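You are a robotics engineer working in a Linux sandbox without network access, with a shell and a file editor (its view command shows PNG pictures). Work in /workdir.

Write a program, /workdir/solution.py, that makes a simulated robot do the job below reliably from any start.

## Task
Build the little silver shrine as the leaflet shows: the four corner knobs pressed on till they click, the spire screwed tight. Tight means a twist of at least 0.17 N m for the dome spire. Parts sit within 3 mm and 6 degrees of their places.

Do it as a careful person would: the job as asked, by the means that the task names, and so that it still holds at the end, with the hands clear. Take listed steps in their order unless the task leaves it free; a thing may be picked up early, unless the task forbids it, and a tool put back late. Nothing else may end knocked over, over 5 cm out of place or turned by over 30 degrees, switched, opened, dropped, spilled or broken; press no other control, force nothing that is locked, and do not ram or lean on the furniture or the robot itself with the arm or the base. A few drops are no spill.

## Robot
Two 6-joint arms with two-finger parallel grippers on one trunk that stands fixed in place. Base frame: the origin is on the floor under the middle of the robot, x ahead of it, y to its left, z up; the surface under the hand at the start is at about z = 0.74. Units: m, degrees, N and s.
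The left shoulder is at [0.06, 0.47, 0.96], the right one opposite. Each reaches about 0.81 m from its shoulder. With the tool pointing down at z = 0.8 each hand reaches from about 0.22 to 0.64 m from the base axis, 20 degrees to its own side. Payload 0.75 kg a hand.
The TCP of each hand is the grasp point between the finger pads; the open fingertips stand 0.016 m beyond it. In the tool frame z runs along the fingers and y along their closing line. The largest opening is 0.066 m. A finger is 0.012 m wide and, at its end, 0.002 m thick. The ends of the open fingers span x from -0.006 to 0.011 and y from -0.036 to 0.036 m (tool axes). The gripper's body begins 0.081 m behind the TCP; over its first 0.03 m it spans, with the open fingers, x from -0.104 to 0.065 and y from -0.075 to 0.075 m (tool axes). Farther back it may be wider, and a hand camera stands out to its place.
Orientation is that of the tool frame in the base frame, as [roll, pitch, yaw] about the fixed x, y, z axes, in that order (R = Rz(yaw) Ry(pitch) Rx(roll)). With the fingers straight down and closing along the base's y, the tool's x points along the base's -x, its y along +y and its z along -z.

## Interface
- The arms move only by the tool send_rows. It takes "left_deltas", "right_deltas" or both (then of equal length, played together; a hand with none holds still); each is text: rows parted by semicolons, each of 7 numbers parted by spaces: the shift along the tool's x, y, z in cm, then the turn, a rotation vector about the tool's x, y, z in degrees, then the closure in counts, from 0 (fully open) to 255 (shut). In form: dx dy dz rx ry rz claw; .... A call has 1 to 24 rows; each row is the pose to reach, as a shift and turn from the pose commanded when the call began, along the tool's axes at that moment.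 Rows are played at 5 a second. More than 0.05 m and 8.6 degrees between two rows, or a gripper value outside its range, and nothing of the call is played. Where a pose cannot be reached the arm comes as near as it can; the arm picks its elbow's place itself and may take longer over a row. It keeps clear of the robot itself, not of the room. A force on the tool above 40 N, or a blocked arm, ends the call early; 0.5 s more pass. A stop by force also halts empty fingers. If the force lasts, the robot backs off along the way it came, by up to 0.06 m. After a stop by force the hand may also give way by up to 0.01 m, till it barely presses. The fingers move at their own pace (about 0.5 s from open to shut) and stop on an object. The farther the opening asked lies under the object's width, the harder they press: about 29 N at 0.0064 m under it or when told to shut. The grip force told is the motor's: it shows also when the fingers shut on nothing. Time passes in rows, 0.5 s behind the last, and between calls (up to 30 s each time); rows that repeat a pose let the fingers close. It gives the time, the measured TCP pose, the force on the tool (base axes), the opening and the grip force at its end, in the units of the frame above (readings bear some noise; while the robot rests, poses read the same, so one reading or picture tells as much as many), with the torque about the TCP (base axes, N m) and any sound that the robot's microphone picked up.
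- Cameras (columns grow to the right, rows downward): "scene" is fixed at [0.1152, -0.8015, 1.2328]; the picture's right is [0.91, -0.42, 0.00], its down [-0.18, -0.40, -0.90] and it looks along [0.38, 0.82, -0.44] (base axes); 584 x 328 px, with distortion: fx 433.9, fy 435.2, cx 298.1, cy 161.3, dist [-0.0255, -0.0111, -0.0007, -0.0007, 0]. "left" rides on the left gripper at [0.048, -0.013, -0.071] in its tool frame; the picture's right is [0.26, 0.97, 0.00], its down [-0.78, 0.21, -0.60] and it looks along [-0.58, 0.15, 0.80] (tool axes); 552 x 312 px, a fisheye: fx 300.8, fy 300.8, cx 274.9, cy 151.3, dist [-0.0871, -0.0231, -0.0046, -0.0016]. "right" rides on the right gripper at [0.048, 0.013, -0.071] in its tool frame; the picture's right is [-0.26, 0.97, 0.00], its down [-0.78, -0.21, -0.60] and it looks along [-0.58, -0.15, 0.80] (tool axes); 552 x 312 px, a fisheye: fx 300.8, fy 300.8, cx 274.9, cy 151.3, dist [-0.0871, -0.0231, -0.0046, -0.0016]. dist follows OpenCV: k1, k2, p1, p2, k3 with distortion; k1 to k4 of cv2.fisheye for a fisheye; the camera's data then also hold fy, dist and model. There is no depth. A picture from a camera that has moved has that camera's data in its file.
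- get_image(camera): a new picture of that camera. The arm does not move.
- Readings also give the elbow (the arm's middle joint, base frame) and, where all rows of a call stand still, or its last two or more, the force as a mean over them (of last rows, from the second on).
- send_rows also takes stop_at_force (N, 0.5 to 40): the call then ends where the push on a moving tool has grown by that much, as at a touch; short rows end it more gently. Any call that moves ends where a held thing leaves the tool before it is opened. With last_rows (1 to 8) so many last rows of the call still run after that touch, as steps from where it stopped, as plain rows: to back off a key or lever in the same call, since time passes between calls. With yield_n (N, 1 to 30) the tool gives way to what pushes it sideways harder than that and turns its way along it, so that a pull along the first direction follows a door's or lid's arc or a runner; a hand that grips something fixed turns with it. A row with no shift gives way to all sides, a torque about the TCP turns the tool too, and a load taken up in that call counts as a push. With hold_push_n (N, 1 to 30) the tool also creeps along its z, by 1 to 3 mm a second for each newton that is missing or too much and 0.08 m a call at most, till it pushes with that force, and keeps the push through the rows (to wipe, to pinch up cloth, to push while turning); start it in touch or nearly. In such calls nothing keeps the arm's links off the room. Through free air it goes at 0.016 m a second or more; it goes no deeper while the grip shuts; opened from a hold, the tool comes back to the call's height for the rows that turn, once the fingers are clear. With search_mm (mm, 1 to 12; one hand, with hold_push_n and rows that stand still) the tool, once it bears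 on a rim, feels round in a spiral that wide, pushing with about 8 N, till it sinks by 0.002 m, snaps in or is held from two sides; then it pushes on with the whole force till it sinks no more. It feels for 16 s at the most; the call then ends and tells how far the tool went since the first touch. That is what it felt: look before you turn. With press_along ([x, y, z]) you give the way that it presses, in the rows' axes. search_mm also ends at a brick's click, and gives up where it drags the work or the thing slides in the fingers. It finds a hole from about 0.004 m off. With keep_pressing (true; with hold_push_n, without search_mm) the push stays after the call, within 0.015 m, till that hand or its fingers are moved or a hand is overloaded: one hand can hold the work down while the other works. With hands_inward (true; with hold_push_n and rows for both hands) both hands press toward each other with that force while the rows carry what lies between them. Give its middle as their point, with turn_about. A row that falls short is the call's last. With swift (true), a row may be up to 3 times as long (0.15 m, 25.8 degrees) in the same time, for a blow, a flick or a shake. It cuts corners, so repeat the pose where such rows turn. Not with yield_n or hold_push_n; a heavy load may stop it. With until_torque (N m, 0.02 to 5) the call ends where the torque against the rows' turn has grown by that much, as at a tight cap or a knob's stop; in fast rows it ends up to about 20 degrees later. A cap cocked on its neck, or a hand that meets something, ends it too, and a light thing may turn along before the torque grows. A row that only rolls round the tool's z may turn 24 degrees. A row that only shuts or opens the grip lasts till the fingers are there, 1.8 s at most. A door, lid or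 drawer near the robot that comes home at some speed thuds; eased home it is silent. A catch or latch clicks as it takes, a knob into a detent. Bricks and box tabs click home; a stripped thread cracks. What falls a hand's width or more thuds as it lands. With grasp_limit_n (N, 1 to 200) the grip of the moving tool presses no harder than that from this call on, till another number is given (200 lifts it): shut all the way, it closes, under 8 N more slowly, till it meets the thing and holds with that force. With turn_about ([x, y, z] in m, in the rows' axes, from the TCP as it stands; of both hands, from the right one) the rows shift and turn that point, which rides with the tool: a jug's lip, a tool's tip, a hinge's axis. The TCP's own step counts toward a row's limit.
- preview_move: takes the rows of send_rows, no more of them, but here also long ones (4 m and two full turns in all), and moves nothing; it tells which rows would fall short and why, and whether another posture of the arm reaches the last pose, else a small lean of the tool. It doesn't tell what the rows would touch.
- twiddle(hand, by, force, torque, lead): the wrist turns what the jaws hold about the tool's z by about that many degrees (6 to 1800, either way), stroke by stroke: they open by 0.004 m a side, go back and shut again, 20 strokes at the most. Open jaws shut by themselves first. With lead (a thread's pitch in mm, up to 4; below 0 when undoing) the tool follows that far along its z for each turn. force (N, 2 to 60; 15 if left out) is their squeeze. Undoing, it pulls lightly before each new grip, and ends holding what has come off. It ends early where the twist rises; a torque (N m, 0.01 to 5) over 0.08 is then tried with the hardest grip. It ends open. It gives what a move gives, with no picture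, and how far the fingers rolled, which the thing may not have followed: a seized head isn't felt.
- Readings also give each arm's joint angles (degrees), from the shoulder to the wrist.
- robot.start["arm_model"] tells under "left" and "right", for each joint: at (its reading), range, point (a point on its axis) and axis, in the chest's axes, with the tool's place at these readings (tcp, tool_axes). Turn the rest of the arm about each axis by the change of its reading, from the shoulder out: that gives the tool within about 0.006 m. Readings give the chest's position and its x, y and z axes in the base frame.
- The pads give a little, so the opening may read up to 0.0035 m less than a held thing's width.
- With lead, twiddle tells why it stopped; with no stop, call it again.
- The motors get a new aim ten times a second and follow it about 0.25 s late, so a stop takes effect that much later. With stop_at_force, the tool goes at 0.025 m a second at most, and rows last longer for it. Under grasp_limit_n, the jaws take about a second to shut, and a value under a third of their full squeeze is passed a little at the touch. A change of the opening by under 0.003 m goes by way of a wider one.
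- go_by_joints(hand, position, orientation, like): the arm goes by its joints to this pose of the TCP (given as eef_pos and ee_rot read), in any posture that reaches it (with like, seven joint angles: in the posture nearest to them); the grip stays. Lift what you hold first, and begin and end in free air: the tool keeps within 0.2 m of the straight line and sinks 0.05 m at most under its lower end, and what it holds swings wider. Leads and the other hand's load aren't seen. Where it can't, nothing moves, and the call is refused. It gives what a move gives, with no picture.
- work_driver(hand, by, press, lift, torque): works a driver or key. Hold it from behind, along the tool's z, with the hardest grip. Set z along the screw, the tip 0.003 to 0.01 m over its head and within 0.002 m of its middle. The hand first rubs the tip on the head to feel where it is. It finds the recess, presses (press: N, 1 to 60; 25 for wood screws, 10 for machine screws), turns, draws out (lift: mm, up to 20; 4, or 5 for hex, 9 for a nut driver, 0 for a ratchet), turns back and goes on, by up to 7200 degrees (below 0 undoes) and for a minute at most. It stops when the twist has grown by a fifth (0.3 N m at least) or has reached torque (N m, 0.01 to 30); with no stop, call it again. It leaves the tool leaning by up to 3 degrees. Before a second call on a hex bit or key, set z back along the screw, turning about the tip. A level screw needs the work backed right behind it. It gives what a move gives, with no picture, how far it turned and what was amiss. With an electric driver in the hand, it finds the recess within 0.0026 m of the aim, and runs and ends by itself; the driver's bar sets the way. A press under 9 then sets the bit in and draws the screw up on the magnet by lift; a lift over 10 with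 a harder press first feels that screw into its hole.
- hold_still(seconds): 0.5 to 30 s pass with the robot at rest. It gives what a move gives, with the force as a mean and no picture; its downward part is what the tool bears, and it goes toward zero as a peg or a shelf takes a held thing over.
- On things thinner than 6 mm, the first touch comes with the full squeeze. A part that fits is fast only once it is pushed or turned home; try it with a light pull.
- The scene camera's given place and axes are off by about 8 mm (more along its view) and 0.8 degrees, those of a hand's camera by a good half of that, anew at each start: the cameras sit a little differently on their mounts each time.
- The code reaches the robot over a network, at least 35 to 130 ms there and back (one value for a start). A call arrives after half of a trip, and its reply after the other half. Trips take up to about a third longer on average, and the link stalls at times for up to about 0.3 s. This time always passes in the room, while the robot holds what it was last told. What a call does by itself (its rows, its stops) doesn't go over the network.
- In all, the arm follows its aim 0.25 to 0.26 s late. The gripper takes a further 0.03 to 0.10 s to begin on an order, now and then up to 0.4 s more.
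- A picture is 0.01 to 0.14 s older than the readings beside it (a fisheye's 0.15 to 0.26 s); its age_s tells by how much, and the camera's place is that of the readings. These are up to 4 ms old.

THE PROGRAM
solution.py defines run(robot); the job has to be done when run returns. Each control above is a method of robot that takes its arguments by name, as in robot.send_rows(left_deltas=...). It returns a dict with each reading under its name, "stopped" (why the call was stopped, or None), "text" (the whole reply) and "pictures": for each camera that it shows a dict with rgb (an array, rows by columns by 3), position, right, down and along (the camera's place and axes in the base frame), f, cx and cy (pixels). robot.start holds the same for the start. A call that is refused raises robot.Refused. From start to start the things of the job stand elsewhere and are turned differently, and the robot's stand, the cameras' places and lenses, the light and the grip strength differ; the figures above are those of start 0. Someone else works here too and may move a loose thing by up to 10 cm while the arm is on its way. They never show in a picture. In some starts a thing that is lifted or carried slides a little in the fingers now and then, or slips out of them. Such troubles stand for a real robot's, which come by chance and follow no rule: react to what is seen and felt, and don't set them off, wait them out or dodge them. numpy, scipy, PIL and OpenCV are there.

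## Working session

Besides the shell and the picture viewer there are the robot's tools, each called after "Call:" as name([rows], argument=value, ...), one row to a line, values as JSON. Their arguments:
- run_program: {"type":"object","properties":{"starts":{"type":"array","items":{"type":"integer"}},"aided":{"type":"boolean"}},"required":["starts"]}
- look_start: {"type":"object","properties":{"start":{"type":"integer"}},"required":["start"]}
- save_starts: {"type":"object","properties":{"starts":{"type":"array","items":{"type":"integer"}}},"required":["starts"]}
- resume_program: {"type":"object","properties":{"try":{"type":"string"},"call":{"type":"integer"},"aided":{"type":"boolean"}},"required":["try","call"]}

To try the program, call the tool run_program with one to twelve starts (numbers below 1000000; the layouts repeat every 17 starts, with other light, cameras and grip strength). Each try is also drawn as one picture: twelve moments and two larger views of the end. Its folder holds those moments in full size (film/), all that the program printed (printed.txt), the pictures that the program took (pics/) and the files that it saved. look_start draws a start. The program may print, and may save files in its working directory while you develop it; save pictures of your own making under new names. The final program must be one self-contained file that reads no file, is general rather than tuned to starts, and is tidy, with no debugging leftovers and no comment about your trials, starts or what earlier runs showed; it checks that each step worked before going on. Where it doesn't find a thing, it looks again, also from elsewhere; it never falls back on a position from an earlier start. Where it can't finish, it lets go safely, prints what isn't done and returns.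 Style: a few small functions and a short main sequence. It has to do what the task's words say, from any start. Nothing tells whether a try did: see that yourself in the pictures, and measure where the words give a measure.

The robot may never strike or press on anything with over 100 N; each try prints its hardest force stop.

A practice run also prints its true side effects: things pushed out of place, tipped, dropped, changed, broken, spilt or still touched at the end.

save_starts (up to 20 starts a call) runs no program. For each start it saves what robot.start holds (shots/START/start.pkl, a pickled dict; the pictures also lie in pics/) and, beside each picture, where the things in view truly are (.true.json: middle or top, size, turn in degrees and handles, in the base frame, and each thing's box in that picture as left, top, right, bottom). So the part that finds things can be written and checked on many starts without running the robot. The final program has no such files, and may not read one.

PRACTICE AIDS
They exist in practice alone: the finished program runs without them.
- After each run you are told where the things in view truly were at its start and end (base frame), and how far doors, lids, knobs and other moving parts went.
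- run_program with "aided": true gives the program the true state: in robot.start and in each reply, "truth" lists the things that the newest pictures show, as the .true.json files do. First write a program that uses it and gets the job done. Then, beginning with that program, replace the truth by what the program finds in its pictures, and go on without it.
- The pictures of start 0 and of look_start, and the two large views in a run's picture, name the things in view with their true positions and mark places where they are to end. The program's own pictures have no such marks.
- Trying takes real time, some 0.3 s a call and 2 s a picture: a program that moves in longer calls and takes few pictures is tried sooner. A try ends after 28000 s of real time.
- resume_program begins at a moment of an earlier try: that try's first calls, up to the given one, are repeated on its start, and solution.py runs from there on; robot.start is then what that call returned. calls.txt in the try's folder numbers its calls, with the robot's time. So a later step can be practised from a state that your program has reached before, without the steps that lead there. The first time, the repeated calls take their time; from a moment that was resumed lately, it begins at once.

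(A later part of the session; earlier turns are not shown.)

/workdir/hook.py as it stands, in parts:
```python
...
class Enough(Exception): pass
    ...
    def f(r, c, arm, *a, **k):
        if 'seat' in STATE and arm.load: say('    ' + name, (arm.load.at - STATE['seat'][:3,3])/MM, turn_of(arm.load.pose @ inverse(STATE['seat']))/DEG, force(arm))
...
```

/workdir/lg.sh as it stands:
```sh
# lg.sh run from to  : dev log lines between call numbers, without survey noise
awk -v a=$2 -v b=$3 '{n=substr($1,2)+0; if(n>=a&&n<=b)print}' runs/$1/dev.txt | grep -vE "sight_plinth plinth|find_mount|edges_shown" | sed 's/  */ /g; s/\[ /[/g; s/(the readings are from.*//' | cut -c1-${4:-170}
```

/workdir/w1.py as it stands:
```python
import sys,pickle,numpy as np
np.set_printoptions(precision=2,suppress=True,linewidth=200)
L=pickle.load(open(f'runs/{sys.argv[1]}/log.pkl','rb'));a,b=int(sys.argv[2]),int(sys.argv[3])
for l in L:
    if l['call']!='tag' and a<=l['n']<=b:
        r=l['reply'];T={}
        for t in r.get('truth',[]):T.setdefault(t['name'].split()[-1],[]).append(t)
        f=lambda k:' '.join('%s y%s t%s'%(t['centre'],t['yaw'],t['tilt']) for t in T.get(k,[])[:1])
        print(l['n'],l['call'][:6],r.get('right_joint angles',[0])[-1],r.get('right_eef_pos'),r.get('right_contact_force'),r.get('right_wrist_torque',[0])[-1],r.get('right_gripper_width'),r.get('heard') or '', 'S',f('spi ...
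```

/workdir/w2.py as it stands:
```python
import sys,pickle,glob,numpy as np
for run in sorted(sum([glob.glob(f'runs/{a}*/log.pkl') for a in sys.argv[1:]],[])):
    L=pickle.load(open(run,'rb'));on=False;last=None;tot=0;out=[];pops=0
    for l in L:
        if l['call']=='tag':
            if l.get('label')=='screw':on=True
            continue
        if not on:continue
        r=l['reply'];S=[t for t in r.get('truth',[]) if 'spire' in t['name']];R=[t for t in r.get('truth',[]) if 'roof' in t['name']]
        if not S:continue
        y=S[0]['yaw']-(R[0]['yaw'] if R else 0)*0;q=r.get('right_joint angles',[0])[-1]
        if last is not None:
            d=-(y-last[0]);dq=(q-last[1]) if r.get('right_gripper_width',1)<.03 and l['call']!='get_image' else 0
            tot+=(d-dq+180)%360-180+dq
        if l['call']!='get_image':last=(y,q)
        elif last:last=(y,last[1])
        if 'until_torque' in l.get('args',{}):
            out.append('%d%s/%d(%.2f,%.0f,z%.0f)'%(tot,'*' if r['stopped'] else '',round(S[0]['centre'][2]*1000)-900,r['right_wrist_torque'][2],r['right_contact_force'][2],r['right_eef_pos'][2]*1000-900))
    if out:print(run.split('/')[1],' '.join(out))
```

Call:
run_program(starts=[19,20,23,24,29,31,32,33,26,17], aided=true)

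```text
start 19: the program ran to its end; ended at 1181 s after 760 calls; force stops 0; side effects: none; picture: runs/020_start19/film.png
truly, at the start (base frame, m): shrine plinth middle [0.436, -0.15, 0.771], turned -90.0 degrees; lotus seat middle [0.318, -0.263, 0.762], turned 103.0 degrees; arched panel middle [0.565, -0.29, 0.796], turned -90.0 degrees; side railing middle [0.58, -0.385, 0.775], turned -90.0 degrees; side railing middle [0.59, -0.035, 0.775], turned -90.0 degrees; shrine pillar middle [0.375, -0.29, 0.81], turned -90.0 degrees; shrine pillar middle [0.375, -0.35, 0.81], turned -90.0 degrees; shrine pillar middle [0.445, -0.29, 0.81], turned -90.0 degrees; shrine pillar middle [0.445, -0.35, 0.81], turned -90.0 degrees; shrine roof middle [0.487, 0.021, 0.787], turned -31.0 degrees; fluted dome middle [0.328, 0.182, 0.767], turned 1.0 degrees; corner knob middle [0.334, -0.199, 0.765], turned -122.0 degrees; corner knob middle [0.496, -0.271, 0.765], turned -27.0 degrees; corner knob middle [0.638, -0.304, 0.753], turned 18.0 degrees; corner knob middle [0.375, -0.251, 0.765], turned 16.0 degrees; dome spire middle [0.439, 0.221, 0.75], turned 144.0 degrees
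truly, at the end (base frame, m): shrine plinth middle [0.436, -0.15, 0.771], turned -90.0 degrees; lotus seat middle [0.441, -0.15, 0.786], turned -13.0 degrees; side railing middle [0.445, -0.1, 0.799], turned 180.0 degrees; shrine pillar middle [0.408, -0.103, 0.834], turned -166.0 degrees; shrine pillar middle [0.408, -0.197, 0.834], turned -76.0 degrees; shrine roof middle [0.445, -0.15, 0.911], turned -91.0 degrees; fluted dome middle [0.328, 0.182, 0.767], turned 1.0 degrees; corner knob middle [0.408, -0.103, 0.895], turned 28.0 degrees; dome spire middle [0.439, 0.221, 0.75], turned 144.0 degrees; blue work t-shirt middle [0.649, 0.29, 0.79]; green work board middle [0.465, -0.15, 0.753], turned -90.0 degrees; washing basket middle [0.735, 0.294, 0.77], turned -90.0 degrees
Trouble: the dome is not where it was
Trouble: the dome is not where it was
Trouble: the dome is not where it was
dev stop
cpu 160 calls 760 t 1180.6

start 20: the program ran to its end; ended at 1418 s after 936 calls; force stops 0; side effects: none; picture: runs/020_start20/film.png
truly, at the start (base frame, m): shrine plinth middle [0.436, -0.15, 0.771], turned -90.0 degrees; lotus seat middle [0.523, -0.265, 0.762], turned 20.0 degrees; arched panel middle [0.565, -0.29, 0.796], turned -90.0 degrees; side railing middle [0.58, -0.385, 0.775], turned -90.0 degrees; side railing middle [0.59, -0.035, 0.775], turned -90.0 degrees; shrine pillar middle [0.375, -0.29, 0.81], turned -90.0 degrees; shrine pillar middle [0.375, -0.35, 0.81], turned -90.0 degrees; shrine pillar middle [0.445, -0.29, 0.81], turned -90.0 degrees; shrine pillar middle [0.445, -0.35, 0.81], turned -90.0 degrees; shrine roof middle [0.566, 0.075, 0.787], turned 78.0 degrees; fluted dome middle [0.295, 0.092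, 0.768], turned 85.0 degrees; corner knob middle [0.322, -0.216, 0.765], turned 2.0 degrees; corner knob middle [0.333, -0.142, 0.765], turned -161.0 degrees; corner knob middle [0.386, -0.519, 0.753], turned -135.0 degrees; corner knob middle [0.641, -0.403, 0.753], turned -148.0 degrees; dome spire middle [0.486, -0.031, 0.777], turned -18.0 degrees
truly, at the end (base frame, m): shrine plinth middle [0.436, -0.15, 0.771], turned -90.0 degrees; lotus seat middle [0.441, -0.15, 0.786], turned 51.0 degrees; arched panel middle [0.485, -0.15, 0.82], turned -90.0 degrees; side railing middle [0.445, -0.2, 0.799], turned -180.0 degrees; side railing middle [0.446, -0.1, 0.799], turned -180.0 degrees; shrine pillar middle [0.482, -0.103, 0.834], turned 134.0 degrees; shrine pillar middle [0.482, -0.197, 0.834], turned 14.0 degrees; shrine pillar middle [0.408, -0.197, 0.834], turned -75.0 degrees; shrine pillar middle [0.408, -0.103, 0.834], turned -150.0 degrees; shrine roof middle [0.445, -0.15, 0.911], turned 88.0 degrees; fluted dome middle [0.446, -0.15, 0.915], turned -107.0 degrees; corner knob middle [0.408, -0.103, 0.895], turned 137.0 degrees; corner knob middle [0.408, -0.197, 0.895], turned 80.0 degrees; corner knob middle [0.482, -0.103, 0.895], turned 118.0 degrees; corner knob middle [0.482, -0.197, 0.895], turned -29.0 degrees; dome spire middle [0.445, -0.15, 0.959], turned 113.0 degrees
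The shrine is built.
cpu 128 calls 936 t 1418.4

start 23: the program ran to its end; ended at 1511 s after 953 calls; force stops 0; side effects: none; picture: runs/020_start23/film.png
truly, at the start (base frame, m): shrine plinth middle [0.538, -0.12, 0.771], turned -173.0 degrees; lotus seat middle [0.545, -0.337, 0.762], turned -175.0 degrees; arched panel middle [0.615, -0.29, 0.796], turned -90.0 degrees; side railing middle [0.63, -0.385, 0.775], turned -90.0 degrees; side railing middle [0.64, -0.035, 0.775], turned -90.0 degrees; shrine pillar middle [0.425, -0.29, 0.81], turned -90.0 degrees; shrine pillar middle [0.425, -0.35, 0.81], turned -90.0 degrees; shrine pillar middle [0.495, -0.29, 0.81], turned -90.0 degrees; shrine pillar middle [0.495, -0.35, 0.81], turned -90.0 degrees; shrine roof middle [0.575, 0.085, 0.787], turned -90.0 degrees; fluted dome middle [0.378, 0.065, 0.771], turned 0.0 degrees; corner knob middle [0.336, -0.276, 0.753], turned -101.0 degrees; corner knob middle [0.343, -0.23, 0.753], turned 53.0 degrees; corner knob middle [0.39, -0.38, 0.765], turned 4.0 degrees; corner knob middle [0.653, -0.29, 0.765], turned -117.0 degrees; dome spire middle [0.44, 0.045, 0.777], turned 32.0 degrees
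truly, at the end (base frame, m): shrine plinth middle [0.459, -0.176, 0.771], turned -174.0 degrees; lotus seat middle [0.459, -0.181, 0.786], turned 84.0 degrees; arched panel middle [0.464, -0.225, 0.82], turned 6.0 degrees; side railing middle [0.51, -0.179, 0.799], turned 97.0 degrees; side railing middle [0.41, -0.19, 0.799], turned 96.0 degrees; shrine pillar middle [0.409, -0.153, 0.834], turned -145.0 degrees; shrine pillar middle [0.417, -0.227, 0.834], turned -85.0 degrees; shrine pillar middle [0.503, -0.143, 0.834], turned 140.0 degrees; shrine roof middle [0.46, -0.185, 0.911], turned -175.0 degrees; fluted dome middle [0.46, -0.185, 0.915], turned -11.0 degrees; corner knob middle [0.51, -0.217, 0.895], turned -153.0 degrees; corner knob middle [0.417, -0.227, 0.895], turned -77.0 degrees; corner knob middle [0.503, -0.143, 0.895], turned -123.0 degrees; corner knob middle [0.409, -0.153, 0.895], turned -145.0 degrees; dome spire middle [0.46, -0.185, 0.959], turned -42.0 degrees
The shrine is built.
cpu 134 calls 953 t 1511.1

start 24: the program ran to its end; ended at 1655 s after 1095 calls; force stops 0; side effects: none; picture: runs/020_start24/film.png
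truly, at the start (base frame, m): shrine plinth middle [0.371, -0.235, 0.771], turned 12.0 degrees; lotus seat middle [0.336, -0.055, 0.762], turned -70.0 degrees; arched panel middle [0.565, -0.34, 0.796], turned -90.0 degrees; side railing middle [0.58, -0.435, 0.775], turned -90.0 degrees; side railing middle [0.59, -0.085, 0.775], turned -90.0 degrees; shrine pillar middle [0.375, -0.34, 0.81], turned -90.0 degrees; shrine pillar middle [0.375, -0.4, 0.81], turned -90.0 degrees; shrine pillar middle [0.445, -0.34, 0.81], turned -90.0 degrees; shrine pillar middle [0.445, -0.4, 0.81], turned -90.0 degrees; shrine roof middle [0.395, 0.147, 0.784], turned -41.0 degrees; fluted dome middle [0.569, -0.231, 0.771], turned 67.0 degrees; corner knob middle [0.47, -0.535, 0.753], turned -59.0 degrees; corner knob middle [0.285, -0.411, 0.748], turned -93.0 degrees; corner knob middle [0.502, -0.37, 0.765], turned -61.0 degrees; corner knob middle [0.509, -0.439, 0.765], turned -97.0 degrees; dome spire middle [0.336, 0.025, 0.777], turned -18.0 degrees
truly, at the end (base frame, m): shrine plinth middle [0.371, -0.235, 0.771], turned 11.0 degrees; lotus seat middle [0.37, -0.23, 0.786], turned 17.0 degrees; arched panel middle [0.361, -0.186, 0.82], turned -169.0 degrees; side railing middle [0.32, -0.236, 0.799], turned -79.0 degrees; side railing middle [0.419, -0.216, 0.799], turned -78.0 degrees; shrine pillar middle [0.33, -0.271, 0.834], turned -77.0 degrees; shrine pillar middle [0.408, -0.18, 0.834], turned 84.0 degrees; shrine pillar middle [0.316, -0.199, 0.834], turned -124.0 degrees; shrine pillar middle [0.422, -0.253, 0.834], turned 36.0 degrees; shrine roof middle [0.369, -0.226, 0.911], turned -170.0 degrees; fluted dome middle [0.369, -0.226, 0.915],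 turned 93.0 degrees; corner knob middle [0.316, -0.199, 0.895], turned 32.0 degrees; corner knob middle [0.33, -0.271, 0.895], turned 16.0 degrees; corner knob middle [0.422, -0.253, 0.895], turned 25.0 degrees; dome spire middle [0.369, -0.226, 0.959], turned -13.0 degrees; green work board middle [0.465, -0.2, 0.753], turned -90.0 degrees
Trouble: the left arm was stopped: stopped in row 8 (left hand): the held thing left the tool; the commanded pose is now the measured one
The shrine is built.
cpu 213 calls 1095 t 1654.9

start 29: the program ran to its end; ended at 1686 s after 1149 calls; force stops 0; side effects: none; picture: runs/020_start29/film.png
truly, at the start (base frame, m): shrine plinth middle [0.442, -0.147, 0.771], turned -13.0 degrees; lotus seat middle [0.412, -0.022, 0.762], turned -7.0 degrees; arched panel middle [0.565, -0.29, 0.796], turned -90.0 degrees; side railing middle [0.58, -0.385, 0.775], turned -90.0 degrees; side railing middle [0.59, -0.035, 0.775], turned -90.0 degrees; shrine pillar middle [0.375, -0.29, 0.81], turned -90.0 degrees; shrine pillar middle [0.375, -0.35, 0.81], turned -90.0 degrees; shrine pillar middle [0.445, -0.29, 0.81], turned -90.0 degrees; shrine pillar middle [0.445, -0.35, 0.81], turned -90.0 degrees; shrine roof middle [0.449, 0.082, 0.787], turned 4.0 degrees; fluted dome middle [0.439, 0.208, 0.759], turned 62.0 degrees; corner knob middle [0.605, -0.243, 0.765], turned 104.0 degrees; corner knob middle [0.296, -0.238, 0.753], turned -47.0 degrees; corner knob middle [0.351, -0.255, 0.765], turned -119.0 degrees; corner knob middle [0.359, -0.516, 0.753], turned 164.0 degrees; dome spire middle [0.332, 0.123, 0.777], turned 159.0 degrees
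truly, at the end (base frame, m): shrine plinth middle [0.442, -0.147, 0.771], turned -13.0 degrees; lotus seat middle [0.444, -0.142, 0.786], turned 9.0 degrees; arched panel middle [0.453, -0.099, 0.82], turned 167.0 degrees; side railing middle [0.396, -0.127, 0.799], turned -103.0 degrees; shrine pillar middle [0.498, -0.113, 0.834], turned 62.0 degrees; shrine pillar middle [0.39, -0.164, 0.834], turned -74.0 degrees; shrine pillar middle [0.406, -0.092, 0.834], turned -147.0 degrees; shrine roof middle [0.444, -0.139, 0.911], turned -14.0 degrees; fluted dome middle [0.443, -0.139, 0.915], turned 3.0 degrees; corner knob middle [0.482, -0.185, 0.895], turned -150.0 degrees; corner knob middle [0.39, -0.164, 0.895], turned -29.0 degrees; corner knob middle [0.406, -0.092, 0.895], turned -98.0 degrees; corner knob middle [0.498, -0.113, 0.895], turned 19.0 degrees; dome spire middle [0.444, -0.139, 0.959], turned 39.0 degrees
Trouble: the spire slipped out
The shrine is built.
cpu 145 calls 1149 t 1685.6

start 31: the program ran to its end; ended at 1699 s after 1037 calls; force stops 0; side effects: none; picture: runs/020_start31/film.png
truly, at the start (base frame, m): shrine plinth middle [0.48, -0.18, 0.771], turned -78.0 degrees; lotus seat middle [0.352, -0.253, 0.762], turned -54.0 degrees; arched panel middle [0.565, -0.34, 0.796], turned -90.0 degrees; side railing middle [0.58, -0.435, 0.775], turned -90.0 degrees; side railing middle [0.59, -0.085, 0.775], turned -90.0 degrees; shrine pillar middle [0.375, -0.34, 0.81], turned -90.0 degrees; shrine pillar middle [0.375, -0.4, 0.81], turned -90.0 degrees; shrine pillar middle [0.445, -0.34, 0.81], turned -90.0 degrees; shrine pillar middle [0.445, -0.4, 0.81], turned -90.0 degrees; shrine roof middle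 [0.525, 0.035, 0.787], turned -90.0 degrees; fluted dome middle [0.354, 0.155, 0.759], turned -136.0 degrees; corner knob middle [0.476, -0.358, 0.765], turned 79.0 degrees; corner knob middle [0.324, -0.403, 0.765], turned -18.0 degrees; corner knob middle [0.652, -0.344, 0.747], turned -4.0 degrees; corner knob middle [0.288, -0.43, 0.753], turned 131.0 degrees; dome spire middle [0.452, 0.191, 0.75], turned 33.0 degrees
truly, at the end (base frame, m): shrine plinth middle [0.48, -0.18, 0.771], turned -78.0 degrees; lotus seat middle [0.485, -0.179, 0.786], turned -102.0 degrees; arched panel middle [0.528, -0.17, 0.82], turned -78.0 degrees; side railing middle [0.479, -0.129, 0.799], turned -168.0 degrees; side railing middle [0.499, -0.227, 0.799], turned -168.0 degrees; shrine pillar middle [0.462, -0.232, 0.834], turned -65.0 degrees; shrine pillar middle [0.516, -0.124, 0.834], turned 145.0 degrees; shrine pillar middle [0.443, -0.14, 0.834], turned -139.0 degrees; shrine roof middle [0.488, -0.179, 0.911], turned -78.0 degrees; fluted dome middle [0.488, -0.179, 0.915], turned -110.0 degrees; corner knob middle [0.516, -0.124, 0.895], turned -142.0 degrees; corner knob middle [0.462, -0.232, 0.895], turned 160.0 degrees; corner knob middle [0.443, -0.14, 0.895], turned 99.0 degrees; dome spire middle [0.488, -0.179, 0.959], turned -22.0 degrees; green work board middle [0.465, -0.2, 0.753], turned -90.0 degrees
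The shrine is built.
cpu 261 calls 1037 t 1699.2

start 32: the program ran to its end; ended at 1321 s after 868 calls; force stops 0; side effects: none; picture: runs/020_start32/film.png
truly, at the start (base frame, m): shrine plinth middle [0.536, -0.203, 0.771], turned 13.0 degrees; lotus seat middle [0.316, 0.04, 0.762], turned -115.0 degrees; arched panel middle [0.565, -0.34, 0.796], turned -90.0 degrees; side railing middle [0.58, -0.435, 0.775], turned -90.0 degrees; side railing middle [0.59, -0.085, 0.775], turned -90.0 degrees; shrine pillar middle [0.375, -0.34, 0.81], turned -90.0 degrees; shrine pillar middle [0.375, -0.4, 0.81], turned -90.0 degrees; shrine pillar middle [0.445, -0.34, 0.81], turned -90.0 degrees; shrine pillar middle [0.445, -0.4, 0.81], turned -90.0 degrees; shrine roof middle [0.5, -0.011, 0.787], turned -80.0 degrees; fluted dome middle [0.385, 0.005, 0.771], turned -90.0 degrees; corner knob middle [0.313, -0.278, 0.765], turned 49.0 degrees; corner knob middle [0.532, -0.411, 0.765], turned 79.0 degrees; corner knob middle [0.34, -0.351, 0.765], turned 141.0 degrees; corner knob middle [0.424, -0.565, 0.753], turned 96.0 degrees; dome spire middle [0.418, 0.141, 0.765], turned -145.0 degrees
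truly, at the end (base frame, m): shrine plinth middle [0.464, -0.209, 0.771], turned 13.0 degrees; arched panel middle [0.453, -0.161, 0.82], turned -167.0 degrees; side railing middle [0.414, -0.211, 0.799], turned -77.0 degrees; shrine pillar middle [0.408, -0.175, 0.834], turned -124.0 degrees; shrine pillar middle [0.425, -0.247, 0.834], turned -77.0 degrees; shrine pillar middle [0.5, -0.153, 0.834], turned 88.0 degrees; shrine roof middle [0.462, -0.201, 0.911], turned -167.0 degrees; fluted dome middle [0.463, -0.202, 0.915], turned -93.0 degrees; corner knob middle [0.425, -0.247, 0.895], turned 17.0 degrees; corner knob middle [0.5, -0.153, 0.895], turned -43.0 degrees; corner knob middle [0.408, -0.175, 0.895], turned 110.0 degrees; corner knob middle [0.517, -0.226, 0.895], turned -116.0 degrees; dome spire middle [0.462, -0.201, 0.959], turned -85.0 degrees; green work board middle [0.465, -0.2, 0.753], turned -90.0 degrees
The shrine is built.
cpu 118 calls 868 t 1320.6

start 33: the program ran to its end; ended at 1295 s after 877 calls; force stops 0; side effects: shrine knob on the floor; picture: runs/020_start33/film.png
truly, at the start (base frame, m): shrine plinth middle [0.407, -0.162, 0.771], turned 136.0 degrees; lotus seat middle [0.298, -0.344, 0.759], turned 2.0 degrees; arched panel middle [0.565, -0.34, 0.796], turned -90.0 degrees; side railing middle [0.58, -0.435, 0.775], turned -90.0 degrees; side railing middle [0.59, -0.085, 0.775], turned -90.0 degrees; shrine pillar middle [0.375, -0.34, 0.81], turned -90.0 degrees; shrine pillar middle [0.375, -0.4, 0.81], turned -90.0 degrees; shrine pillar middle [0.445, -0.34, 0.81], turned -90.0 degrees; shrine pillar middle [0.445, -0.4, 0.81], turned -90.0 degrees; shrine roof middle [0.541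, 0.027, 0.787], turned 15.0 degrees; fluted dome middle [0.411, -0.005, 0.771], turned -177.0 degrees; corner knob middle [0.295, -0.401, 0.753], turned 180.0 degrees; corner knob middle [0.521, -0.35, 0.765], turned -109.0 degrees; corner knob middle [0.528, -0.316, 0.765], turned -100.0 degrees; corner knob middle [0.535, -0.24, 0.765], turned -88.0 degrees; dome spire middle [0.291, 0.111, 0.765], turned -178.0 degrees
truly, at the end (base frame, m): shrine plinth middle [0.407, -0.162, 0.771], turned 136.0 degrees; lotus seat middle [0.404, -0.165, 0.786], turned -40.0 degrees; arched panel middle [0.373, -0.197, 0.82], turned 136.0 degrees; side railing middle [0.436, -0.203, 0.799], turned -134.0 degrees; side railing middle [0.365, -0.133, 0.799], turned 45.0 degrees; shrine pillar middle [0.341, -0.162, 0.834], turned -120.0 degrees; shrine pillar middle [0.46, -0.174, 0.834], turned 60.0 degrees; shrine pillar middle [0.393, -0.109, 0.834], turned -179.0 degrees; shrine pillar middle [0.408, -0.228, 0.834], turned 0.0 degrees; shrine roof middle [0.4, -0.168, 0.911], turned -43.0 degrees; fluted dome middle [0.411, -0.005, 0.771], turned -177.0 degrees; corner knob middle [0.393, -0.109, 0.895], turned 147.0 degrees; corner knob middle [0.408, -0.228, 0.895], turned -24.0 degrees; corner knob middle [0.46, -0.174, 0.895], turned 63.0 degrees; dome spire middle [0.291, 0.111, 0.765], turned -178.0 degrees; green work board middle [0.465, -0.2, 0.753], turned -90.0 degrees
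Trouble: the right arm was stopped: stopped in row 4 (right hand): the held thing left the tool; the commanded pose is now the measured one
Trouble: no corner knob was found within reach
Trouble: no corner knob was found within reach
dev stop
cpu 163 calls 877 t 1295.3

start 26: the program ran to its end; ended at 1397 s after 929 calls; force stops 0; side effects: none; picture: runs/020_start26/film.png
truly, at the start (base frame, m): shrine plinth middle [0.44, -0.087, 0.771], turned -169.0 degrees; lotus seat middle [0.378, 0.123, 0.762], turned 80.0 degrees; arched panel middle [0.515, -0.29, 0.796], turned -90.0 degrees; side railing middle [0.53, -0.385, 0.775], turned -90.0 degrees; side railing middle [0.54, -0.035, 0.775], turned -90.0 degrees; shrine pillar middle [0.325, -0.29, 0.81], turned -90.0 degrees; shrine pillar middle [0.325, -0.35, 0.81], turned -90.0 degrees; shrine pillar middle [0.395, -0.29, 0.81], turned -90.0 degrees; shrine pillar middle [0.395, -0.35, 0.81], turned -90.0 degrees; shrine roof middle [0.475, 0.085, 0.787], turned -90.0 degrees; fluted dome middle [0.29, 0.01, 0.771], turned 41.0 degrees; corner knob middle [0.446, -0.299, 0.765], turned 108.0 degrees; corner knob middle [0.287, -0.202, 0.765], turned 100.0 degrees; corner knob middle [0.31, -0.255, 0.765], turned -94.0 degrees; corner knob middle [0.358, -0.325, 0.765], turned -87.0 degrees; dome spire middle [0.274, -0.096, 0.777], turned -14.0 degrees
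truly, at the end (base frame, m): shrine plinth middle [0.44, -0.087, 0.771], turned -169.0 degrees; lotus seat middle [0.441, -0.092, 0.786], turned -1.0 degrees; arched panel middle [0.45, -0.136, 0.82], turned -169.0 degrees; side railing middle [0.491, -0.087, 0.799], turned 101.0 degrees; side railing middle [0.393, -0.106, 0.799], turned 101.0 degrees; shrine pillar middle [0.481, -0.051, 0.834], turned 131.0 degrees; shrine pillar middle [0.402, -0.142, 0.834], turned -63.0 degrees; shrine pillar middle [0.388, -0.069, 0.834], turned -139.0 degrees; shrine pillar middle [0.495, -0.124, 0.834], turned 56.0 degrees; shrine roof middle [0.441, -0.098, 0.911], turned 11.0 degrees; fluted dome middle [0.441, -0.098, 0.915], turned 82.0 degrees; corner knob middle [0.495, -0.124, 0.895], turned -173.0 degrees; corner knob middle [0.402, -0.142, 0.895], turned -159.0 degrees; corner knob middle [0.388, -0.069, 0.895], turned -121.0 degrees; dome spire middle [0.441, -0.098, 0.959], turned -152.0 degrees; blue work t-shirt middle [0.599, 0.29, 0.79]
The shrine is built.
cpu 125 calls 929 t 1397.2

start 17: the program ran to its end; ended at 1341 s after 913 calls; force stops 0; side effects: none; picture: runs/020_start17/film.png
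truly, at the start (base frame, m): shrine plinth middle [0.388, -0.174, 0.771], turned 116.0 degrees; lotus seat middle [0.438, 0.074, 0.762], turned -141.0 degrees; arched panel middle [0.565, -0.29, 0.796], turned -90.0 degrees; side railing middle [0.58, -0.385, 0.775], turned -90.0 degrees; side railing middle [0.59, -0.035, 0.775], turned -90.0 degrees; shrine pillar middle [0.375, -0.29, 0.81], turned -90.0 degrees; shrine pillar middle [0.375, -0.35, 0.81], turned -90.0 degrees; shrine pillar middle [0.445, -0.29, 0.81], turned -90.0 degrees; shrine pillar middle [0.445, -0.35, 0.81], turned -90.0 degrees; shrine roof middle [0.577, 0.077, 0.787], turned -91.0 degrees; fluted dome middle [0.314, 0.109, 0.771], turned -149.0 degrees; corner knob middle [0.477, -0.357, 0.765], turned -80.0 degrees; corner knob middle [0.411, -0.315, 0.765], turned -46.0 degrees; corner knob middle [0.439, -0.383, 0.765], turned 126.0 degrees; corner knob middle [0.596, -0.282, 0.765], turned -18.0 degrees; dome spire middle [0.443, -0.042, 0.777], turned -155.0 degrees
truly, at the end (base frame, m): shrine plinth middle [0.388, -0.174, 0.771], turned 116.0 degrees; lotus seat middle [0.384, -0.176, 0.786], turned 66.0 degrees; arched panel middle [0.344, -0.196, 0.82], turned -64.0 degrees; side railing middle [0.358, -0.133, 0.799], turned -154.0 degrees; side railing middle [0.402, -0.223, 0.799], turned 26.0 degrees; shrine pillar middle [0.367, -0.237, 0.834], turned -19.0 degrees; shrine pillar middle [0.326, -0.152, 0.834], turned -155.0 degrees; shrine pillar middle [0.434, -0.204, 0.834], turned 40.0 degrees; shrine roof middle [0.38, -0.178, 0.911], turned 115.0 degrees; fluted dome middle [0.38, -0.178, 0.915], turned -137.0 degrees; corner knob middle [0.393, -0.119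, 0.895], turned -174.0 degrees; corner knob middle [0.367, -0.237, 0.895], turned 130.0 degrees; corner knob middle [0.326, -0.152, 0.895], turned -36.0 degrees; dome spire middle [0.38, -0.178, 0.959], turned 35.0 degrees
The shrine is built.
cpu 131 calls 913 t 1340.9
```

```bash
cd /workdir; for s in 19 20 23 24 29 31 32 33 26 17; do echo "--- $s"; grep -E "== stand|regrip|!!|sink False|pop|thud|crack|left the|slipp|blocked" runs/020_start$s/dev.txt | cut -c1-150; done; python3 w2.py 020
```

```text
--- 19
[622] !! in see_loose Trouble('the dome is not where it was')
[690] !! in see_loose Trouble('the dome is not where it was')
[758] !! in see_loose Trouble('the dome is not where it was')
--- 20
--- 23
[847]       # send_rows stopped in row 16 (right hand): the torque grew by the amount asked; the commanded pose is now the measured one ['heard: pop, 
[881]       # send_rows None ['heard: pop']
[885] == regrip corner knob
[902] == regrip corner knob
[917] == regrip corner knob
[938] == regrip corner knob
--- 24
[436]       # send_rows stopped in row 8 (left hand): the held thing left the tool; the commanded pose is now the measured one []
[436] !! in carry_out Trouble('the left arm was stopped: stopped in row 8 (left hand): the held thing left the tool; the commanded pose is now the mea
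[989]       # send_rows stopped in row 22 (right hand): the torque grew by the amount asked; the commanded pose is now the measured one ['heard: pop, 
[1023] == regrip corner knob
[1042] == regrip corner knob
[1059] == regrip corner knob
[1076] == regrip corner knob
--- 29
[620]       # send_rows None ['heard: pop']
[657] == regrip corner knob
[678] == regrip corner knob
[696] == regrip corner knob
[817] !! in lift Trouble('the spire slipped out')
[1058]       # send_rows stopped in row 5 (right hand): the torque grew by the amount asked; the commanded pose is now the measured one ['heard: pop']
[1094] == regrip corner knob
[1112] == regrip corner knob
[1131] == regrip corner knob
--- 31
--- 32
--- 33
[620]       # send_rows stopped in row 4 (right hand): the held thing left the tool; the commanded pose is now the measured one ['heard: thud, thud, t
[620] !! in lean Trouble('the right arm was stopped: stopped in row 4 (right hand): the held thing left the tool; the commanded pose is now the measur
[747] !! in next_move Trouble('no corner knob was found within reach')
[875] !! in next_move Trouble('no corner knob was found within reach')
--- 26
--- 17
[530]       # send_rows None ['heard: pop']
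[648] == regrip corner knob
[667] == regrip corner knob
020_start17 176/62(0.05,1,z57) 352/62(0.08,6,z56) 527/62(0.08,4,z56) 702/61(0.00,4,z55) 876/61(0.09,1,z57) 1051/60(0.06,0,z56) 1227/60(0.02,1,z56) 1405/59(0.04,9,z55) 1440*/59(-0.15,1,z56) 1452*/59(-0.06,0,z56)
020_start20 175/62(0.06,9,z58) 348/62(0.04,8,z59) 523/62(0.04,5,z57) 700/61(0.04,2,z56) 877/61(0.05,4,z58) 1053/60(0.06,12,z57) 1228/60(0.03,5,z57) 1404/59(0.02,1,z57) 1440*/59(-0.10,3,z56) 1452*/59(-0.10,3,z56)
020_start23 176/63(0.05,6,z57) 352/62(0.04,5,z61) 526/61(0.02,2,z60) 701/61(0.03,4,z60) 876/61(0.01,2,z60) 1053/60(0.06,5,z59) 1230/60(0.06,10,z58) 1406/59(0.04,6,z57) 1446*/59(-0.19,2,z58) 1454*/59(0.02,0,z53) 1461*/60(0.07,2,z56)
020_start24 178/62(0.03,3,z58) 356/62(0.04,3,z58) 535/61(0.04,3,z57) 712/61(0.04,2,z58) 888/61(0.01,4,z58) 1063/60(0.00,4,z58) 1237/60(0.02,5,z57) 1411/59(0.02,2,z59) 1443*/59(-0.12,1,z59) 1469*/60(0.05,3,z58)
020_start26 176/62(0.03,7,z58) 351/62(0.06,7,z56) 524/62(0.03,7,z56) 698/61(0.05,13,z56) 875/61(0.05,12,z55) 1053/60(0.06,3,z55) 1231/60(0.05,5,z55) 1407/59(0.02,7,z57) 1463*/59(-0.09,4,z57) 1468*/59(-0.06,0,z55)
020_start29 172/63(0.03,3,z55) 349/62(0.04,5,z54) 528/62(0.03,4,z53) 707/61(0.02,5,z53) 885/61(0.02,3,z55) 1061/60(0.06,6,z55) 1237/60(0.04,5,z55) 1413/59(0.07,3,z54) 1454*/59(-0.09,-1,z54) 1469*/59(0.01,0,z50) 1470*/59(0.02,0,z54)
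020_start31 176/63(0.02,12,z54) 352/62(0.05,2,z55) 527/62(0.04,2,z54) 701/61(0.03,1,z54) 874/61(0.02,2,z55) 1050/60(0.03,1,z54) 1225/60(0.05,1,z58) 1402/59(0.03,2,z56) 1463*/59(-0.20,5,z55) 1467*/59(-0.05,2,z52) 1468*/59(-0.12,0,z53)
020_start32 175/63(0.05,3,z58) 351/62(0.04,6,z58) 526/62(0.04,6,z57) 699/61(0.04,8,z56) 874/61(0.02,5,z56) 1051/60(0.06,2,z56) 1227/60(0.02,4,z58) 1403/59(0.04,7,z57) 1458*/59(-0.13,0,z58) 1468*/59(-0.02,1,z57)
```

```bash
cd /workdir && for s in 20 23 24 29 31 32 26 17; do echo "--- $s"; grep -E " step [0-9]" runs/020_start$s/dev.txt | awk '{printf "%s/%s%s%s ", $5,$9,$12,$13} END{print ""}'; awk '/== screw/{f=1} /== measure/{f=0} f' runs/020_start$s/dev.txt | grep straddled | sed 's/straddled//; s/  */ /g' | tr '\n' ' '; echo; done
```

```text
--- 20
0.2/0.18[118.0][90.0] 1.1/0.25[118.0][90.0] 2.0/0.28[117.0][89.0] 2.8/0.27[116.0][89.0] 3.7/0.28[115.0][89.0] 5.0/0.26[114.0][89.0] 6.0/0.25[113.0][88.0] 6.7/0.28[113.0][88.0] 7.9/0.31[112.0][88.0] 
[768] [-1.48 -1.62 -0.09] [776] [-0.6 -0.86 -0.41] [793] [0.75 1.16 0.09] [800] [-0.34 -0.01 -0.03] [828] [-1.5 -1.47 -0.11] [840] [-0. -0.72 -1.18] [890] [1.35 1.24 0.99] [901] [ 0.4 -0.28 -1.72] 
--- 23
0.5/0.13[-39.0][-175.0] 1.0/0.18[-39.0][-175.0] 2.4/0.18[-39.0][-175.0] 3.2/0.16[-40.0][-175.0] 4.0/0.25[-40.0][-175.0] 5.1/0.25[-40.0][-176.0] 6.2/0.26[-41.0][-176.0] 7.0/0.20[-41.0][-176.0] 8.1/0.25[-42.0][-177.0] 8.9/0.28[-43.0][-177.0] 9.9/0.25[-43.0][-177.0] 10.9/0.29[-43.0][-177.0] 12.0/0.19[-43.0][-177.0] 12.9/0.27[-44.0][-177.0] 
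[733] [ 0.31 0.86 -2. ] [747] [ 0.98 -0.13 1.46] [786] [-0.87 0.02 -0.27] [815] [ 0.25 0.53 -1.8 ] [843] [ 0.14 -0.34 0.21] 
--- 24
0.7/0.10[-13.0][-170.0] 1.7/0.05[-13.0][-170.0] 2.4/0.05[-13.0][-170.0] 3.6/0.06[-13.0][-170.0] 5.2/-0.06[-13.0][-170.0] 6.1/0.02[-13.0][-170.0] 6.7/0.07[-13.0][-170.0] 7.5/0.09[-13.0][-170.0] 8.4/0.13[-13.0][-170.0] 9.3/0.15[-13.0][-170.0] 10.2/0.15[-13.0][-170.0] 11.2/0.21[-13.0][-170.0] 12.3/0.18[-13.0][-170.0] 13.0/0.21[-14.0][-170.0] 
[887] [ 0.2 -0.07 -0.49] [920] [-0.04 0.41 -0.35] [960] [1.23 0.47 1.94] [970] [0.08 0.09 0.26] 
--- 29
0.6/0.14[41.0][-14.0] 1.5/0.11[41.0][-14.0] 2.3/0.13[40.0][-14.0] 3.2/0.16[40.0][-14.0] 4.2/0.10[40.0][-14.0] 5.3/0.13[40.0][-14.0] 6.1/0.13[40.0][-14.0] 7.3/0.19[40.0][-14.0] 8.3/0.20[39.0][-14.0] 9.1/0.17[39.0][-14.0] 10.3/0.20[39.0][-14.0] 11.2/0.19[39.0][-14.0] 12.2/0.17[38.0][-14.0] 13.1/0.17[38.0][-15.0] 
[939] [-0.16 -0.44 -0.89] [977] [ 0.18 -0.03 -0.81] [998] [ 0.07 -1.11 -0.51] [1013] [ 2.32 -0.76 0.82] [1022] [-1.09 -0.37 -2.02] [1054] [-0.25 -0.18 0.15] 
--- 31
0.5/0.09[-21.0][-78.0] 1.6/0.15[-22.0][-78.0] 2.6/0.12[-22.0][-78.0] 3.6/0.09[-22.0][-78.0] 4.5/0.05[-22.0][-78.0] 5.6/0.09[-22.0][-78.0] 6.6/0.12[-22.0][-78.0] 7.6/0.07[-22.0][-78.0] 8.7/0.07[-22.0][-78.0] 9.8/0.04[-22.0][-78.0] 10.4/0.07[-22.0][-78.0] 11.6/0.03[-22.0][-78.0] 12.6/0.08[-22.0][-78.0] 13.7/0.07[-22.0][-78.0] 
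[886] [ 0.59 0.97 -2.83] [901] [ 0.41 0.2 -1.33] [932] [-0. 0.25 -2.33] [953] [-1. -0.44 1.48] [993] [ 1.74 0.38 -0.63] [1000] [-0.6 -0.06 -2.53] 
--- 32
0.4/0.11[-84.0][-166.0] 1.5/0.13[-84.0][-167.0] 2.5/0.08[-84.0][-167.0] 3.8/0.04[-84.0][-167.0] 4.5/0.02[-84.0][-167.0] 5.8/0.03[-84.0][-167.0] 6.5/0.02[-84.0][-167.0] 7.7/0.06[-84.0][-167.0] 8.5/0.02[-84.0][-167.0] 9.8/0.01[-84.0][-167.0] 10.4/0.04[-84.0][-167.0] 11.4/0.12[-84.0][-167.0] 12.4/0.13[-85.0][-167.0] 13.2/0.17[-85.0][-167.0] 
[738] [ 0.45 -0.68 0.18] [769] [ 0.11 -0.34 1.92] [778] [ 0.28 -1.01 -0.57] [808] [ 0.6 -0.55 0.62] 
--- 26
0.8/-0.05[-151.0][11.0] 1.6/0.04[-151.0][11.0] 2.5/0.02[-151.0][11.0] 3.3/0.04[-151.0][11.0] 4.9/-0.09[-151.0][11.0] 5.6/-0.03[-151.0][11.0] 6.5/0.03[-151.0][11.0] 7.1/0.06[-151.0][11.0] 8.2/0.10[-152.0][11.0] 9.3/0.14[-152.0][11.0] 10.1/0.12[-152.0][11.0] 10.9/0.19[-152.0][11.0] 11.8/0.23[-152.0][11.0] 12.6/0.22[-153.0][11.0] 
[740] [-0.91 -1.04 -3.83] [754] [ 0.2 -0.95 0.16] [784] [ 0.16 -0.8 -1.25] [814] [ 2.09 -0.04 1.72] [824] [-0.98 -0.71 -2.72] [842] [-0.99 -0.61 -0.83] [852] [ 0.24 0.7 -0.71] [881] [-0.94 -1.04 -1.26] [894] [-0.98 0.05 -1.97] 
--- 17
0.1/0.17[40.0][116.0] 0.7/0.25[39.0][116.0] 1.8/0.25[39.0][116.0] 2.8/0.23[39.0][116.0] 3.8/0.23[38.0][116.0] 4.7/0.21[38.0][116.0] 5.6/0.27[37.0][116.0] 6.5/0.26[37.0][115.0] 7.7/0.29[36.0][115.0] 8.5/0.28[36.0][115.0] 9.7/0.29[35.0][115.0] 10.6/0.29[34.0][115.0] 11.4/0.31[34.0][114.0] 
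[787] [ 0.74 -0.33 0.44] [806] [ 0.33 0.16 -0.06] [838] [-0.01 -0.69 0.04] 
```

```bash
cd /workdir && cat > w4.py <<'E'
import sys,pickle,glob,numpy as np
F=[];B=[]
for run in sorted(sum([glob.glob(f'runs/{a}*/log.pkl') for a in sys.argv[1:]],[])):
    L=[l for l in pickle.load(open(run,'rb'))];on=False;prev=None;out=[];f=[];b=[]
    for l in L:
        if l['call']=='tag':
            on=on or l.get('label')=='screw';continue
        if not on or l['call']=='get_image':continue
        r=l['reply'];tz=r['right_wrist_torque'][2]
        if prev:
            dq=r['right_joint angles'][-1]-prev['right_joint angles'][-1]
            if dq<-100 and r['right_gripper_width']>.035:b.append(tz)
            if dq>170 and r['right_gripper_width']<.03:f.append(tz)
            if l['args'].get('until_torque')==.2:out.append('base %.2f dq %.0f %s'%(prev['right_wrist_torque'][2],dq,r.get('heard') or ''))
        prev=r
    if f:print(run.split('/')[1],'fwd %.3f back %.3f'%(np.mean(f),np.mean(b)),out);F+=f;B+=b
print(np.mean(F),np.std(F),np.mean(B),np.std(B))
E
python3 w4.py 018 020; python3 w1.py 020_start24 978 992 | cut -c1-190;  python3 w1.py 020_start29 1054 1060 | cut -c1-190
```

```text
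018_start21 fwd 0.052 back -0.003 ['base 0.00 dq 66 ', 'base -0.02 dq 65 ', 'base 0.04 dq 65 ', 'base 0.06 dq 7 ']
018_start22 fwd 0.045 back -0.001 ['base -0.02 dq 17 ']
018_start34 fwd 0.031 back -0.003 ['base -0.04 dq 16 ']
018_start35 fwd 0.046 back -0.020 ['base -0.02 dq 21 ']
018_start42 fwd 0.041 back 0.008 ['base -0.01 dq 66 ', 'base 0.03 dq 37 ']
018_start43 fwd 0.035 back 0.004 ['base 0.00 dq 65 ', 'base 0.07 dq 65 ', 'base 0.01 dq 65 ', 'base 0.02 dq 65 ', 'base 0.02 dq 38 ']
018_start44 fwd 0.043 back -0.013 ['base -0.04 dq 7 ']
018_start45 fwd 0.028 back 0.006 ['base -0.04 dq 8 ']
018_start47 fwd 0.041 back -0.009 ['base 0.00 dq 9 ']
020_start17 fwd 0.053 back -0.006 ['base 0.00 dq 12 ']
020_start20 fwd 0.042 back -0.008 ['base -0.02 dq 25 ']
020_start23 fwd 0.039 back -0.003 ['base -0.03 dq 34 ', 'base 0.07 dq 43 pop, pop']
020_start24 fwd 0.025 back 0.000 ['base 0.13 dq 61 pop, pop, pop, pop']
020_start26 fwd 0.044 back -0.002 ['base 0.00 dq 14 ']
020_start29 fwd 0.039 back -0.003 ['base 0.01 dq 36 ', 'base 0.01 dq 10 pop']
020_start31 fwd 0.034 back -0.001 ['base 0.00 dq 16 ', 'base -0.02 dq 17 ']
020_start32 fwd 0.039 back -0.001 ['base -0.01 dq 14 ']
0.03961832061068703 0.01959142124738858 -0.0034000000000000007 0.022474578231118526
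978 go_by_ -87.9 [0.3678, -0.2254, 0.9591] [3.9, 3.5, 0.8] 0.0 0.0405  S [0.369, -0.226, 0.959] y36.0 t0 R [0.369, -0.226, 0.911] y-170.0 t0 
979 send_r -87.9 [0.3677, -0.2254, 0.9591] [1.7, 1.7, 0.1] -0.04 0.0233  S [0.369, -0.226, 0.959] y36.0 t0 R [0.369, -0.226, 0.911] y-169.0 t0 
980 send_r -87.9 [0.3677, -0.2255, 0.9591] [-3.7, -2.6, 3.2] -0.01 0.0233  S [0.369, -0.226, 0.959] y36.0 t0 R [0.369, -0.226, 0.911] y-169.0 t0 
981 send_r -55.9 [0.3678, -0.2254, 0.959] [-1.6, -0.9, 0.8] -0.12 0.0233  S [0.369, -0.226, 0.959] y4.0 t0 R [0.369, -0.226, 0.911] y-169.0 t0 stopped in row 5 (
982 go_by_ -56.1 [0.3672, -0.2259, 0.9592] [-3.2, -4.0, 0.3] -0.07 0.0233  S [0.369, -0.226, 0.959] y4.0 t0 R [0.369, -0.226, 0.911] y-168.0 t0 
983 send_r -56.1 [0.3674, -0.2259, 0.9591] [0.1, 0.5, -0.9] 0.02 0.0233  S [0.369, -0.226, 0.959] y4.0 t0 R [0.369, -0.226, 0.911] y-168.0 t0 
984 send_r -56.0 [0.3672, -0.2254, 0.9593] [-1.5, -1.4, -3.2] 0.0 0.0414  S [0.369, -0.226, 0.959] y4.0 t0 R [0.369, -0.226, 0.911] y-168.0 t0 
985 send_r -87.5 [0.3674, -0.2255, 0.9594] [1.0, 0.6, 0.3] 0.01 0.0414  S [0.369, -0.226, 0.959] y4.0 t0 R [0.369, -0.226, 0.911] y-168.0 t0 
986 go_by_ -87.8 [0.3678, -0.2254, 0.9597] [3.4, 2.7, 1.4] 0.03 0.0414  S [0.369, -0.226, 0.959] y4.0 t0 R [0.369, -0.226, 0.911] y-168.0 t0 
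987 send_r -88.2 [0.3678, -0.2252, 0.9596] [1.0, 1.7, 0.2] 0.01 0.0232  S [0.369, -0.226, 0.959] y4.0 t0 R [0.37, -0.226, 0.911] y-168.0 t0 
988 send_r -88.0 [0.3678, -0.2253, 0.9594] [2.8, 1.2, 15.9] 0.13 0.0231  S [0.369, -0.226, 0.959] y4.0 t0 R [0.369, -0.226, 0.911] y-169.0 t0 
989 send_r -26.6 [0.367, -0.2266, 0.9584] [-1.3, -0.6, 2.8] 0.05 0.0224 pop, pop, pop, pop S [0.371, -0.221, 0.96] y-22.0 t0 R [0.371, -0.221, 0.912] y-179.0 t0 stopped in row 22 
990 go_by_ -26.8 [0.3668, -0.2268, 0.9585] [0.6, 0.9, -0.2] 0.02 0.0224  S [0.371, -0.221, 0.96] y-22.0 t1 R [0.371, -0.221, 0.912] y-179.0 t0 
991 send_r -26.9 [0.367, -0.227, 0.9585] [-0.4, -1.4, 0.0] 0.01 0.0224  S [0.371, -0.221, 0.96] y-21.0 t0 R [0.371, -0.221, 0.912] y-179.0 t0 
992 send_r -26.8 [0.3669, -0.2264, 0.9587] [0.3, 0.1, -0.2] 0.0 0.0411  S [0.369, -0.226, 0.959] y-13.0 t0 R [0.369, -0.226, 0.911] y-170.0 t0 
1054 send_r -87.9 [0.4455, -0.1346, 0.9565] [-2.5, -1.7, -2.2] 0.0 0.0408  S [0.443, -0.139, 0.959] y42.0 t0 R [0.443, -0.139, 0.911] y-13.0 t0 
1055 go_by_ -87.9 [0.4456, -0.1346, 0.9566] [-1.1, -1.9, -1.9] -0.01 0.0408  S [0.443, -0.139, 0.959] y42.0 t0 R [0.443, -0.139, 0.911] y-13.0 t0 
1056 send_r -87.9 [0.4457, -0.1346, 0.9567] [-2.1, -1.7, -0.7] 0.03 0.0232  S [0.444, -0.139, 0.959] y42.0 t0 R [0.444, -0.139, 0.911] y-13.0 t0 
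1057 send_r -87.9 [0.4456, -0.1346, 0.955] [6.5, 5.9, 18.1] 0.01 0.0233  S [0.444, -0.139, 0.959] y42.0 t0 R [0.444, -0.139, 0.911] y-13.0 t0 
1058 send_r -77.9 [0.4449, -0.1351, 0.9535] [0.1, -0.1, 0.3] 0.02 0.0237 pop S [0.443, -0.139, 0.959] y41.0 t0 R [0.443, -0.139, 0.911] y-14.0 t0 stopped in row 5 (
1059 go_by_ -77.9 [0.4449, -0.1351, 0.9535] [-2.0, -1.5, 0.3] 0.01 0.0237  S [0.443, -0.139, 0.959] y41.0 t0 R [0.443, -0.139, 0.911] y-14.0 t0 
1060 send_r -77.9 [0.4451, -0.1352, 0.9535] [2.2, 2.7, 1.0] -0.01 0.0237  S [0.443, -0.139, 0.959] y41.0 t0 R [0.443, -0.139, 0.911] y-14.0 t0 
```

```bash
cd /workdir && bash lg.sh 020_start33 590 622 150 | grep -v "fit_from" ; python3 - <<'E'
import pickle
L=pickle.load(open('/workdir/runs/020_start33/log.pkl','rb'))
for l in L:
    if l['call']!='tag' and 596<=l['n']<=621:
        r=l['reply'];print(l['n'],l['call'][:6],r.get('right_eef_pos'),r.get('right_contact_force'),r.get('right_gripper_width'),[(t['centre'],t['tilt']) for t in r.get('truth',[]) if 'knob' in t['name'] and r.get('right_eef_pos') and abs(t['centre'][0]-r['right_eef_pos'][0])+abs(t['centre'][1]-r['right_eef_pos'][1])<.05],r.get('heard') or '')
E
```

```text
[595] dip [-0.36 -0.2 7.01] [-0.87 1.19 0.19] [-2.7 -2.2 1.7]
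[597] feel_down [-0.08 -0.28 0.98] [-0.86 1.1 0.22] [0.3 0.4 4.4]
[598] # send_rows None ['heard: snap']
[598] lean [-0.39 -0.08 -0.32] [-0.86 1.1 0.13] [1.3 0.7 10.4]
[598] sink True
[602] see_base roof 0.51 0.46 [0.63 -1.29 1.24 0.43 -0.04 1.33]
[602] see_base roof 0.45 0.46 [0.5 0.32 -1.66 0.11 -0.43 -0.01]
[602] see_built corner knob 0.98 0.66 [-1.26 -0.51 -0.4 0.15 -0.24 0.03]
[602] seated [0.407, -0.231, 0.895] TRUE [0.408, -0.228, 0.895] y-24.0 t0 TRUE [0.407, -0.162, 0.771] y136.0 t0
[602] == corner knob right onto roof from [292. -405. 740.] to [339. -166. 881.] cost 9.4 skew 0 lean 0/0 t=861 cpu 1
[605] loose [0.29, -0.406, 0.753] TRUE [0.295, -0.401, 0.753] y180.0 t0
[618] straddled [5.29 2.76 5.41]
[619] shut 11.8 [6.44 2.22 6.28 0.21 -0.02 0.48] [-0.4 -3.9 5.2]
[620] # send_rows stopped in row 4 (right hand): the held thing left the tool; the commanded pose is now the measured one ['heard: thud, thud, thud']
[620] !! in lean Trouble('the right arm was stopped: stopped in row 4 (right hand): the held thing left the tool; the commanded pose is now the measur
[620] LET GO
596 send_r [0.4073, -0.2172, 0.9093] [1.8, 1.2, 3.3] 0.0147 [([0.41, -0.227, 0.898], 2)] 
597 send_r [0.4076, -0.2172, 0.9066] [0.3, 0.4, 4.4] 0.0147 [([0.41, -0.227, 0.896], 2)] 
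598 send_r [0.4073, -0.217, 0.9053] [1.3, 0.7, 10.4] 0.0147 [([0.41, -0.227, 0.895], 2)] snap
599 send_r [0.4076, -0.2171, 0.9057] [2.3, 2.8, 0.8] 0.0147 [([0.41, -0.227, 0.895], 1)] 
600 send_r [0.4073, -0.2167, 0.9058] [-0.8, -0.3, -0.7] 0.0317 [([0.408, -0.228, 0.895], 0)] 
601 send_r [0.4085, -0.2163, 0.9496] [-0.2, 1.1, -1.5] 0.0317 [([0.408, -0.228, 0.895], 0)] 
602 get_im None None None [] 
603 send_r [0.3008, -0.3965, 0.8099] [-1.8, 0.5, -0.7] 0.0317 [([0.295, -0.401, 0.753], 0)] 
604 go_by_ [0.301, -0.397, 0.81] [-3.1, -0.5, 0.1] 0.0317 [([0.295, -0.401, 0.753], 0)] 
605 get_im None None None [] 
606 send_r [0.3009, -0.399, 0.7728] [-1.6, -0.3, -0.4] 0.0317 [([0.295, -0.401, 0.753], 0)] 
607 send_r [0.3082, -0.3981, 0.7754] [-3.2, -1.4, -0.8] 0.0317 [([0.295, -0.401, 0.753], 0)] 
608 send_r [0.3086, -0.3978, 0.7755] [1.0, 0.8, -1.2] 0.0317 [([0.295, -0.401, 0.753], 0)] 
609 send_r [0.3086, -0.3977, 0.7756] [-0.3, -1.0, -1.0] 0.0317 [([0.295, -0.401, 0.753], 0)] 
610 send_r [0.3086, -0.3977, 0.7756] [0.7, -0.4, -0.3] 0.0317 [([0.295, -0.401, 0.753], 0)] 
611 send_r [0.3084, -0.3958, 0.7755] [0.0, -0.3, -0.7] 0.0317 [([0.295, -0.401, 0.753], 0)] 
612 send_r [0.3076, -0.396, 0.7742] [-1.9, -0.4, 1.8] 0.0317 [([0.295, -0.401, 0.753], 0)] 
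613 send_r [0.3063, -0.3965, 0.7711] [-1.7, -0.8, 3.5] 0.0317 [([0.295, -0.401, 0.753], 0)] 
614 send_r [0.304, -0.3973, 0.7686] [-4.5, -1.5, 3.0] 0.0315 [([0.295, -0.401, 0.753], 0)] 
615 send_r [0.3041, -0.3973, 0.7686] [-4.9, -2.0, 3.3] 0.0318 [([0.295, -0.401, 0.753], 0)] 
616 send_r [0.3042, -0.3973, 0.7684] [-4.6, -2.2, 14.8] 0.0319 [([0.295, -0.401, 0.753], 0)] 
617 send_r [0.3043, -0.3973, 0.7681] [-7.5, -2.4, 24.4] 0.0318 [([0.295, -0.401, 0.753], 0)] 
618 send_r [0.3043, -0.3972, 0.7687] [-2.7, -1.5, 3.9] 0.0317 [([0.295, -0.401, 0.753], 0)] 
619 send_r [0.3054, -0.3977, 0.7696] [-0.4, -3.9, 5.2] 0.0118 [([0.294, -0.399, 0.753], 0)] 
620 send_r [0.3063, -0.3974, 0.7699] [1.3, 0.5, -0.8] 0.0002 [] thud, thud, thud
621 go_by_ [0.3062, -0.3972, 0.77] [-0.1, 0.6, -2.7] 0.0002 [] 
```

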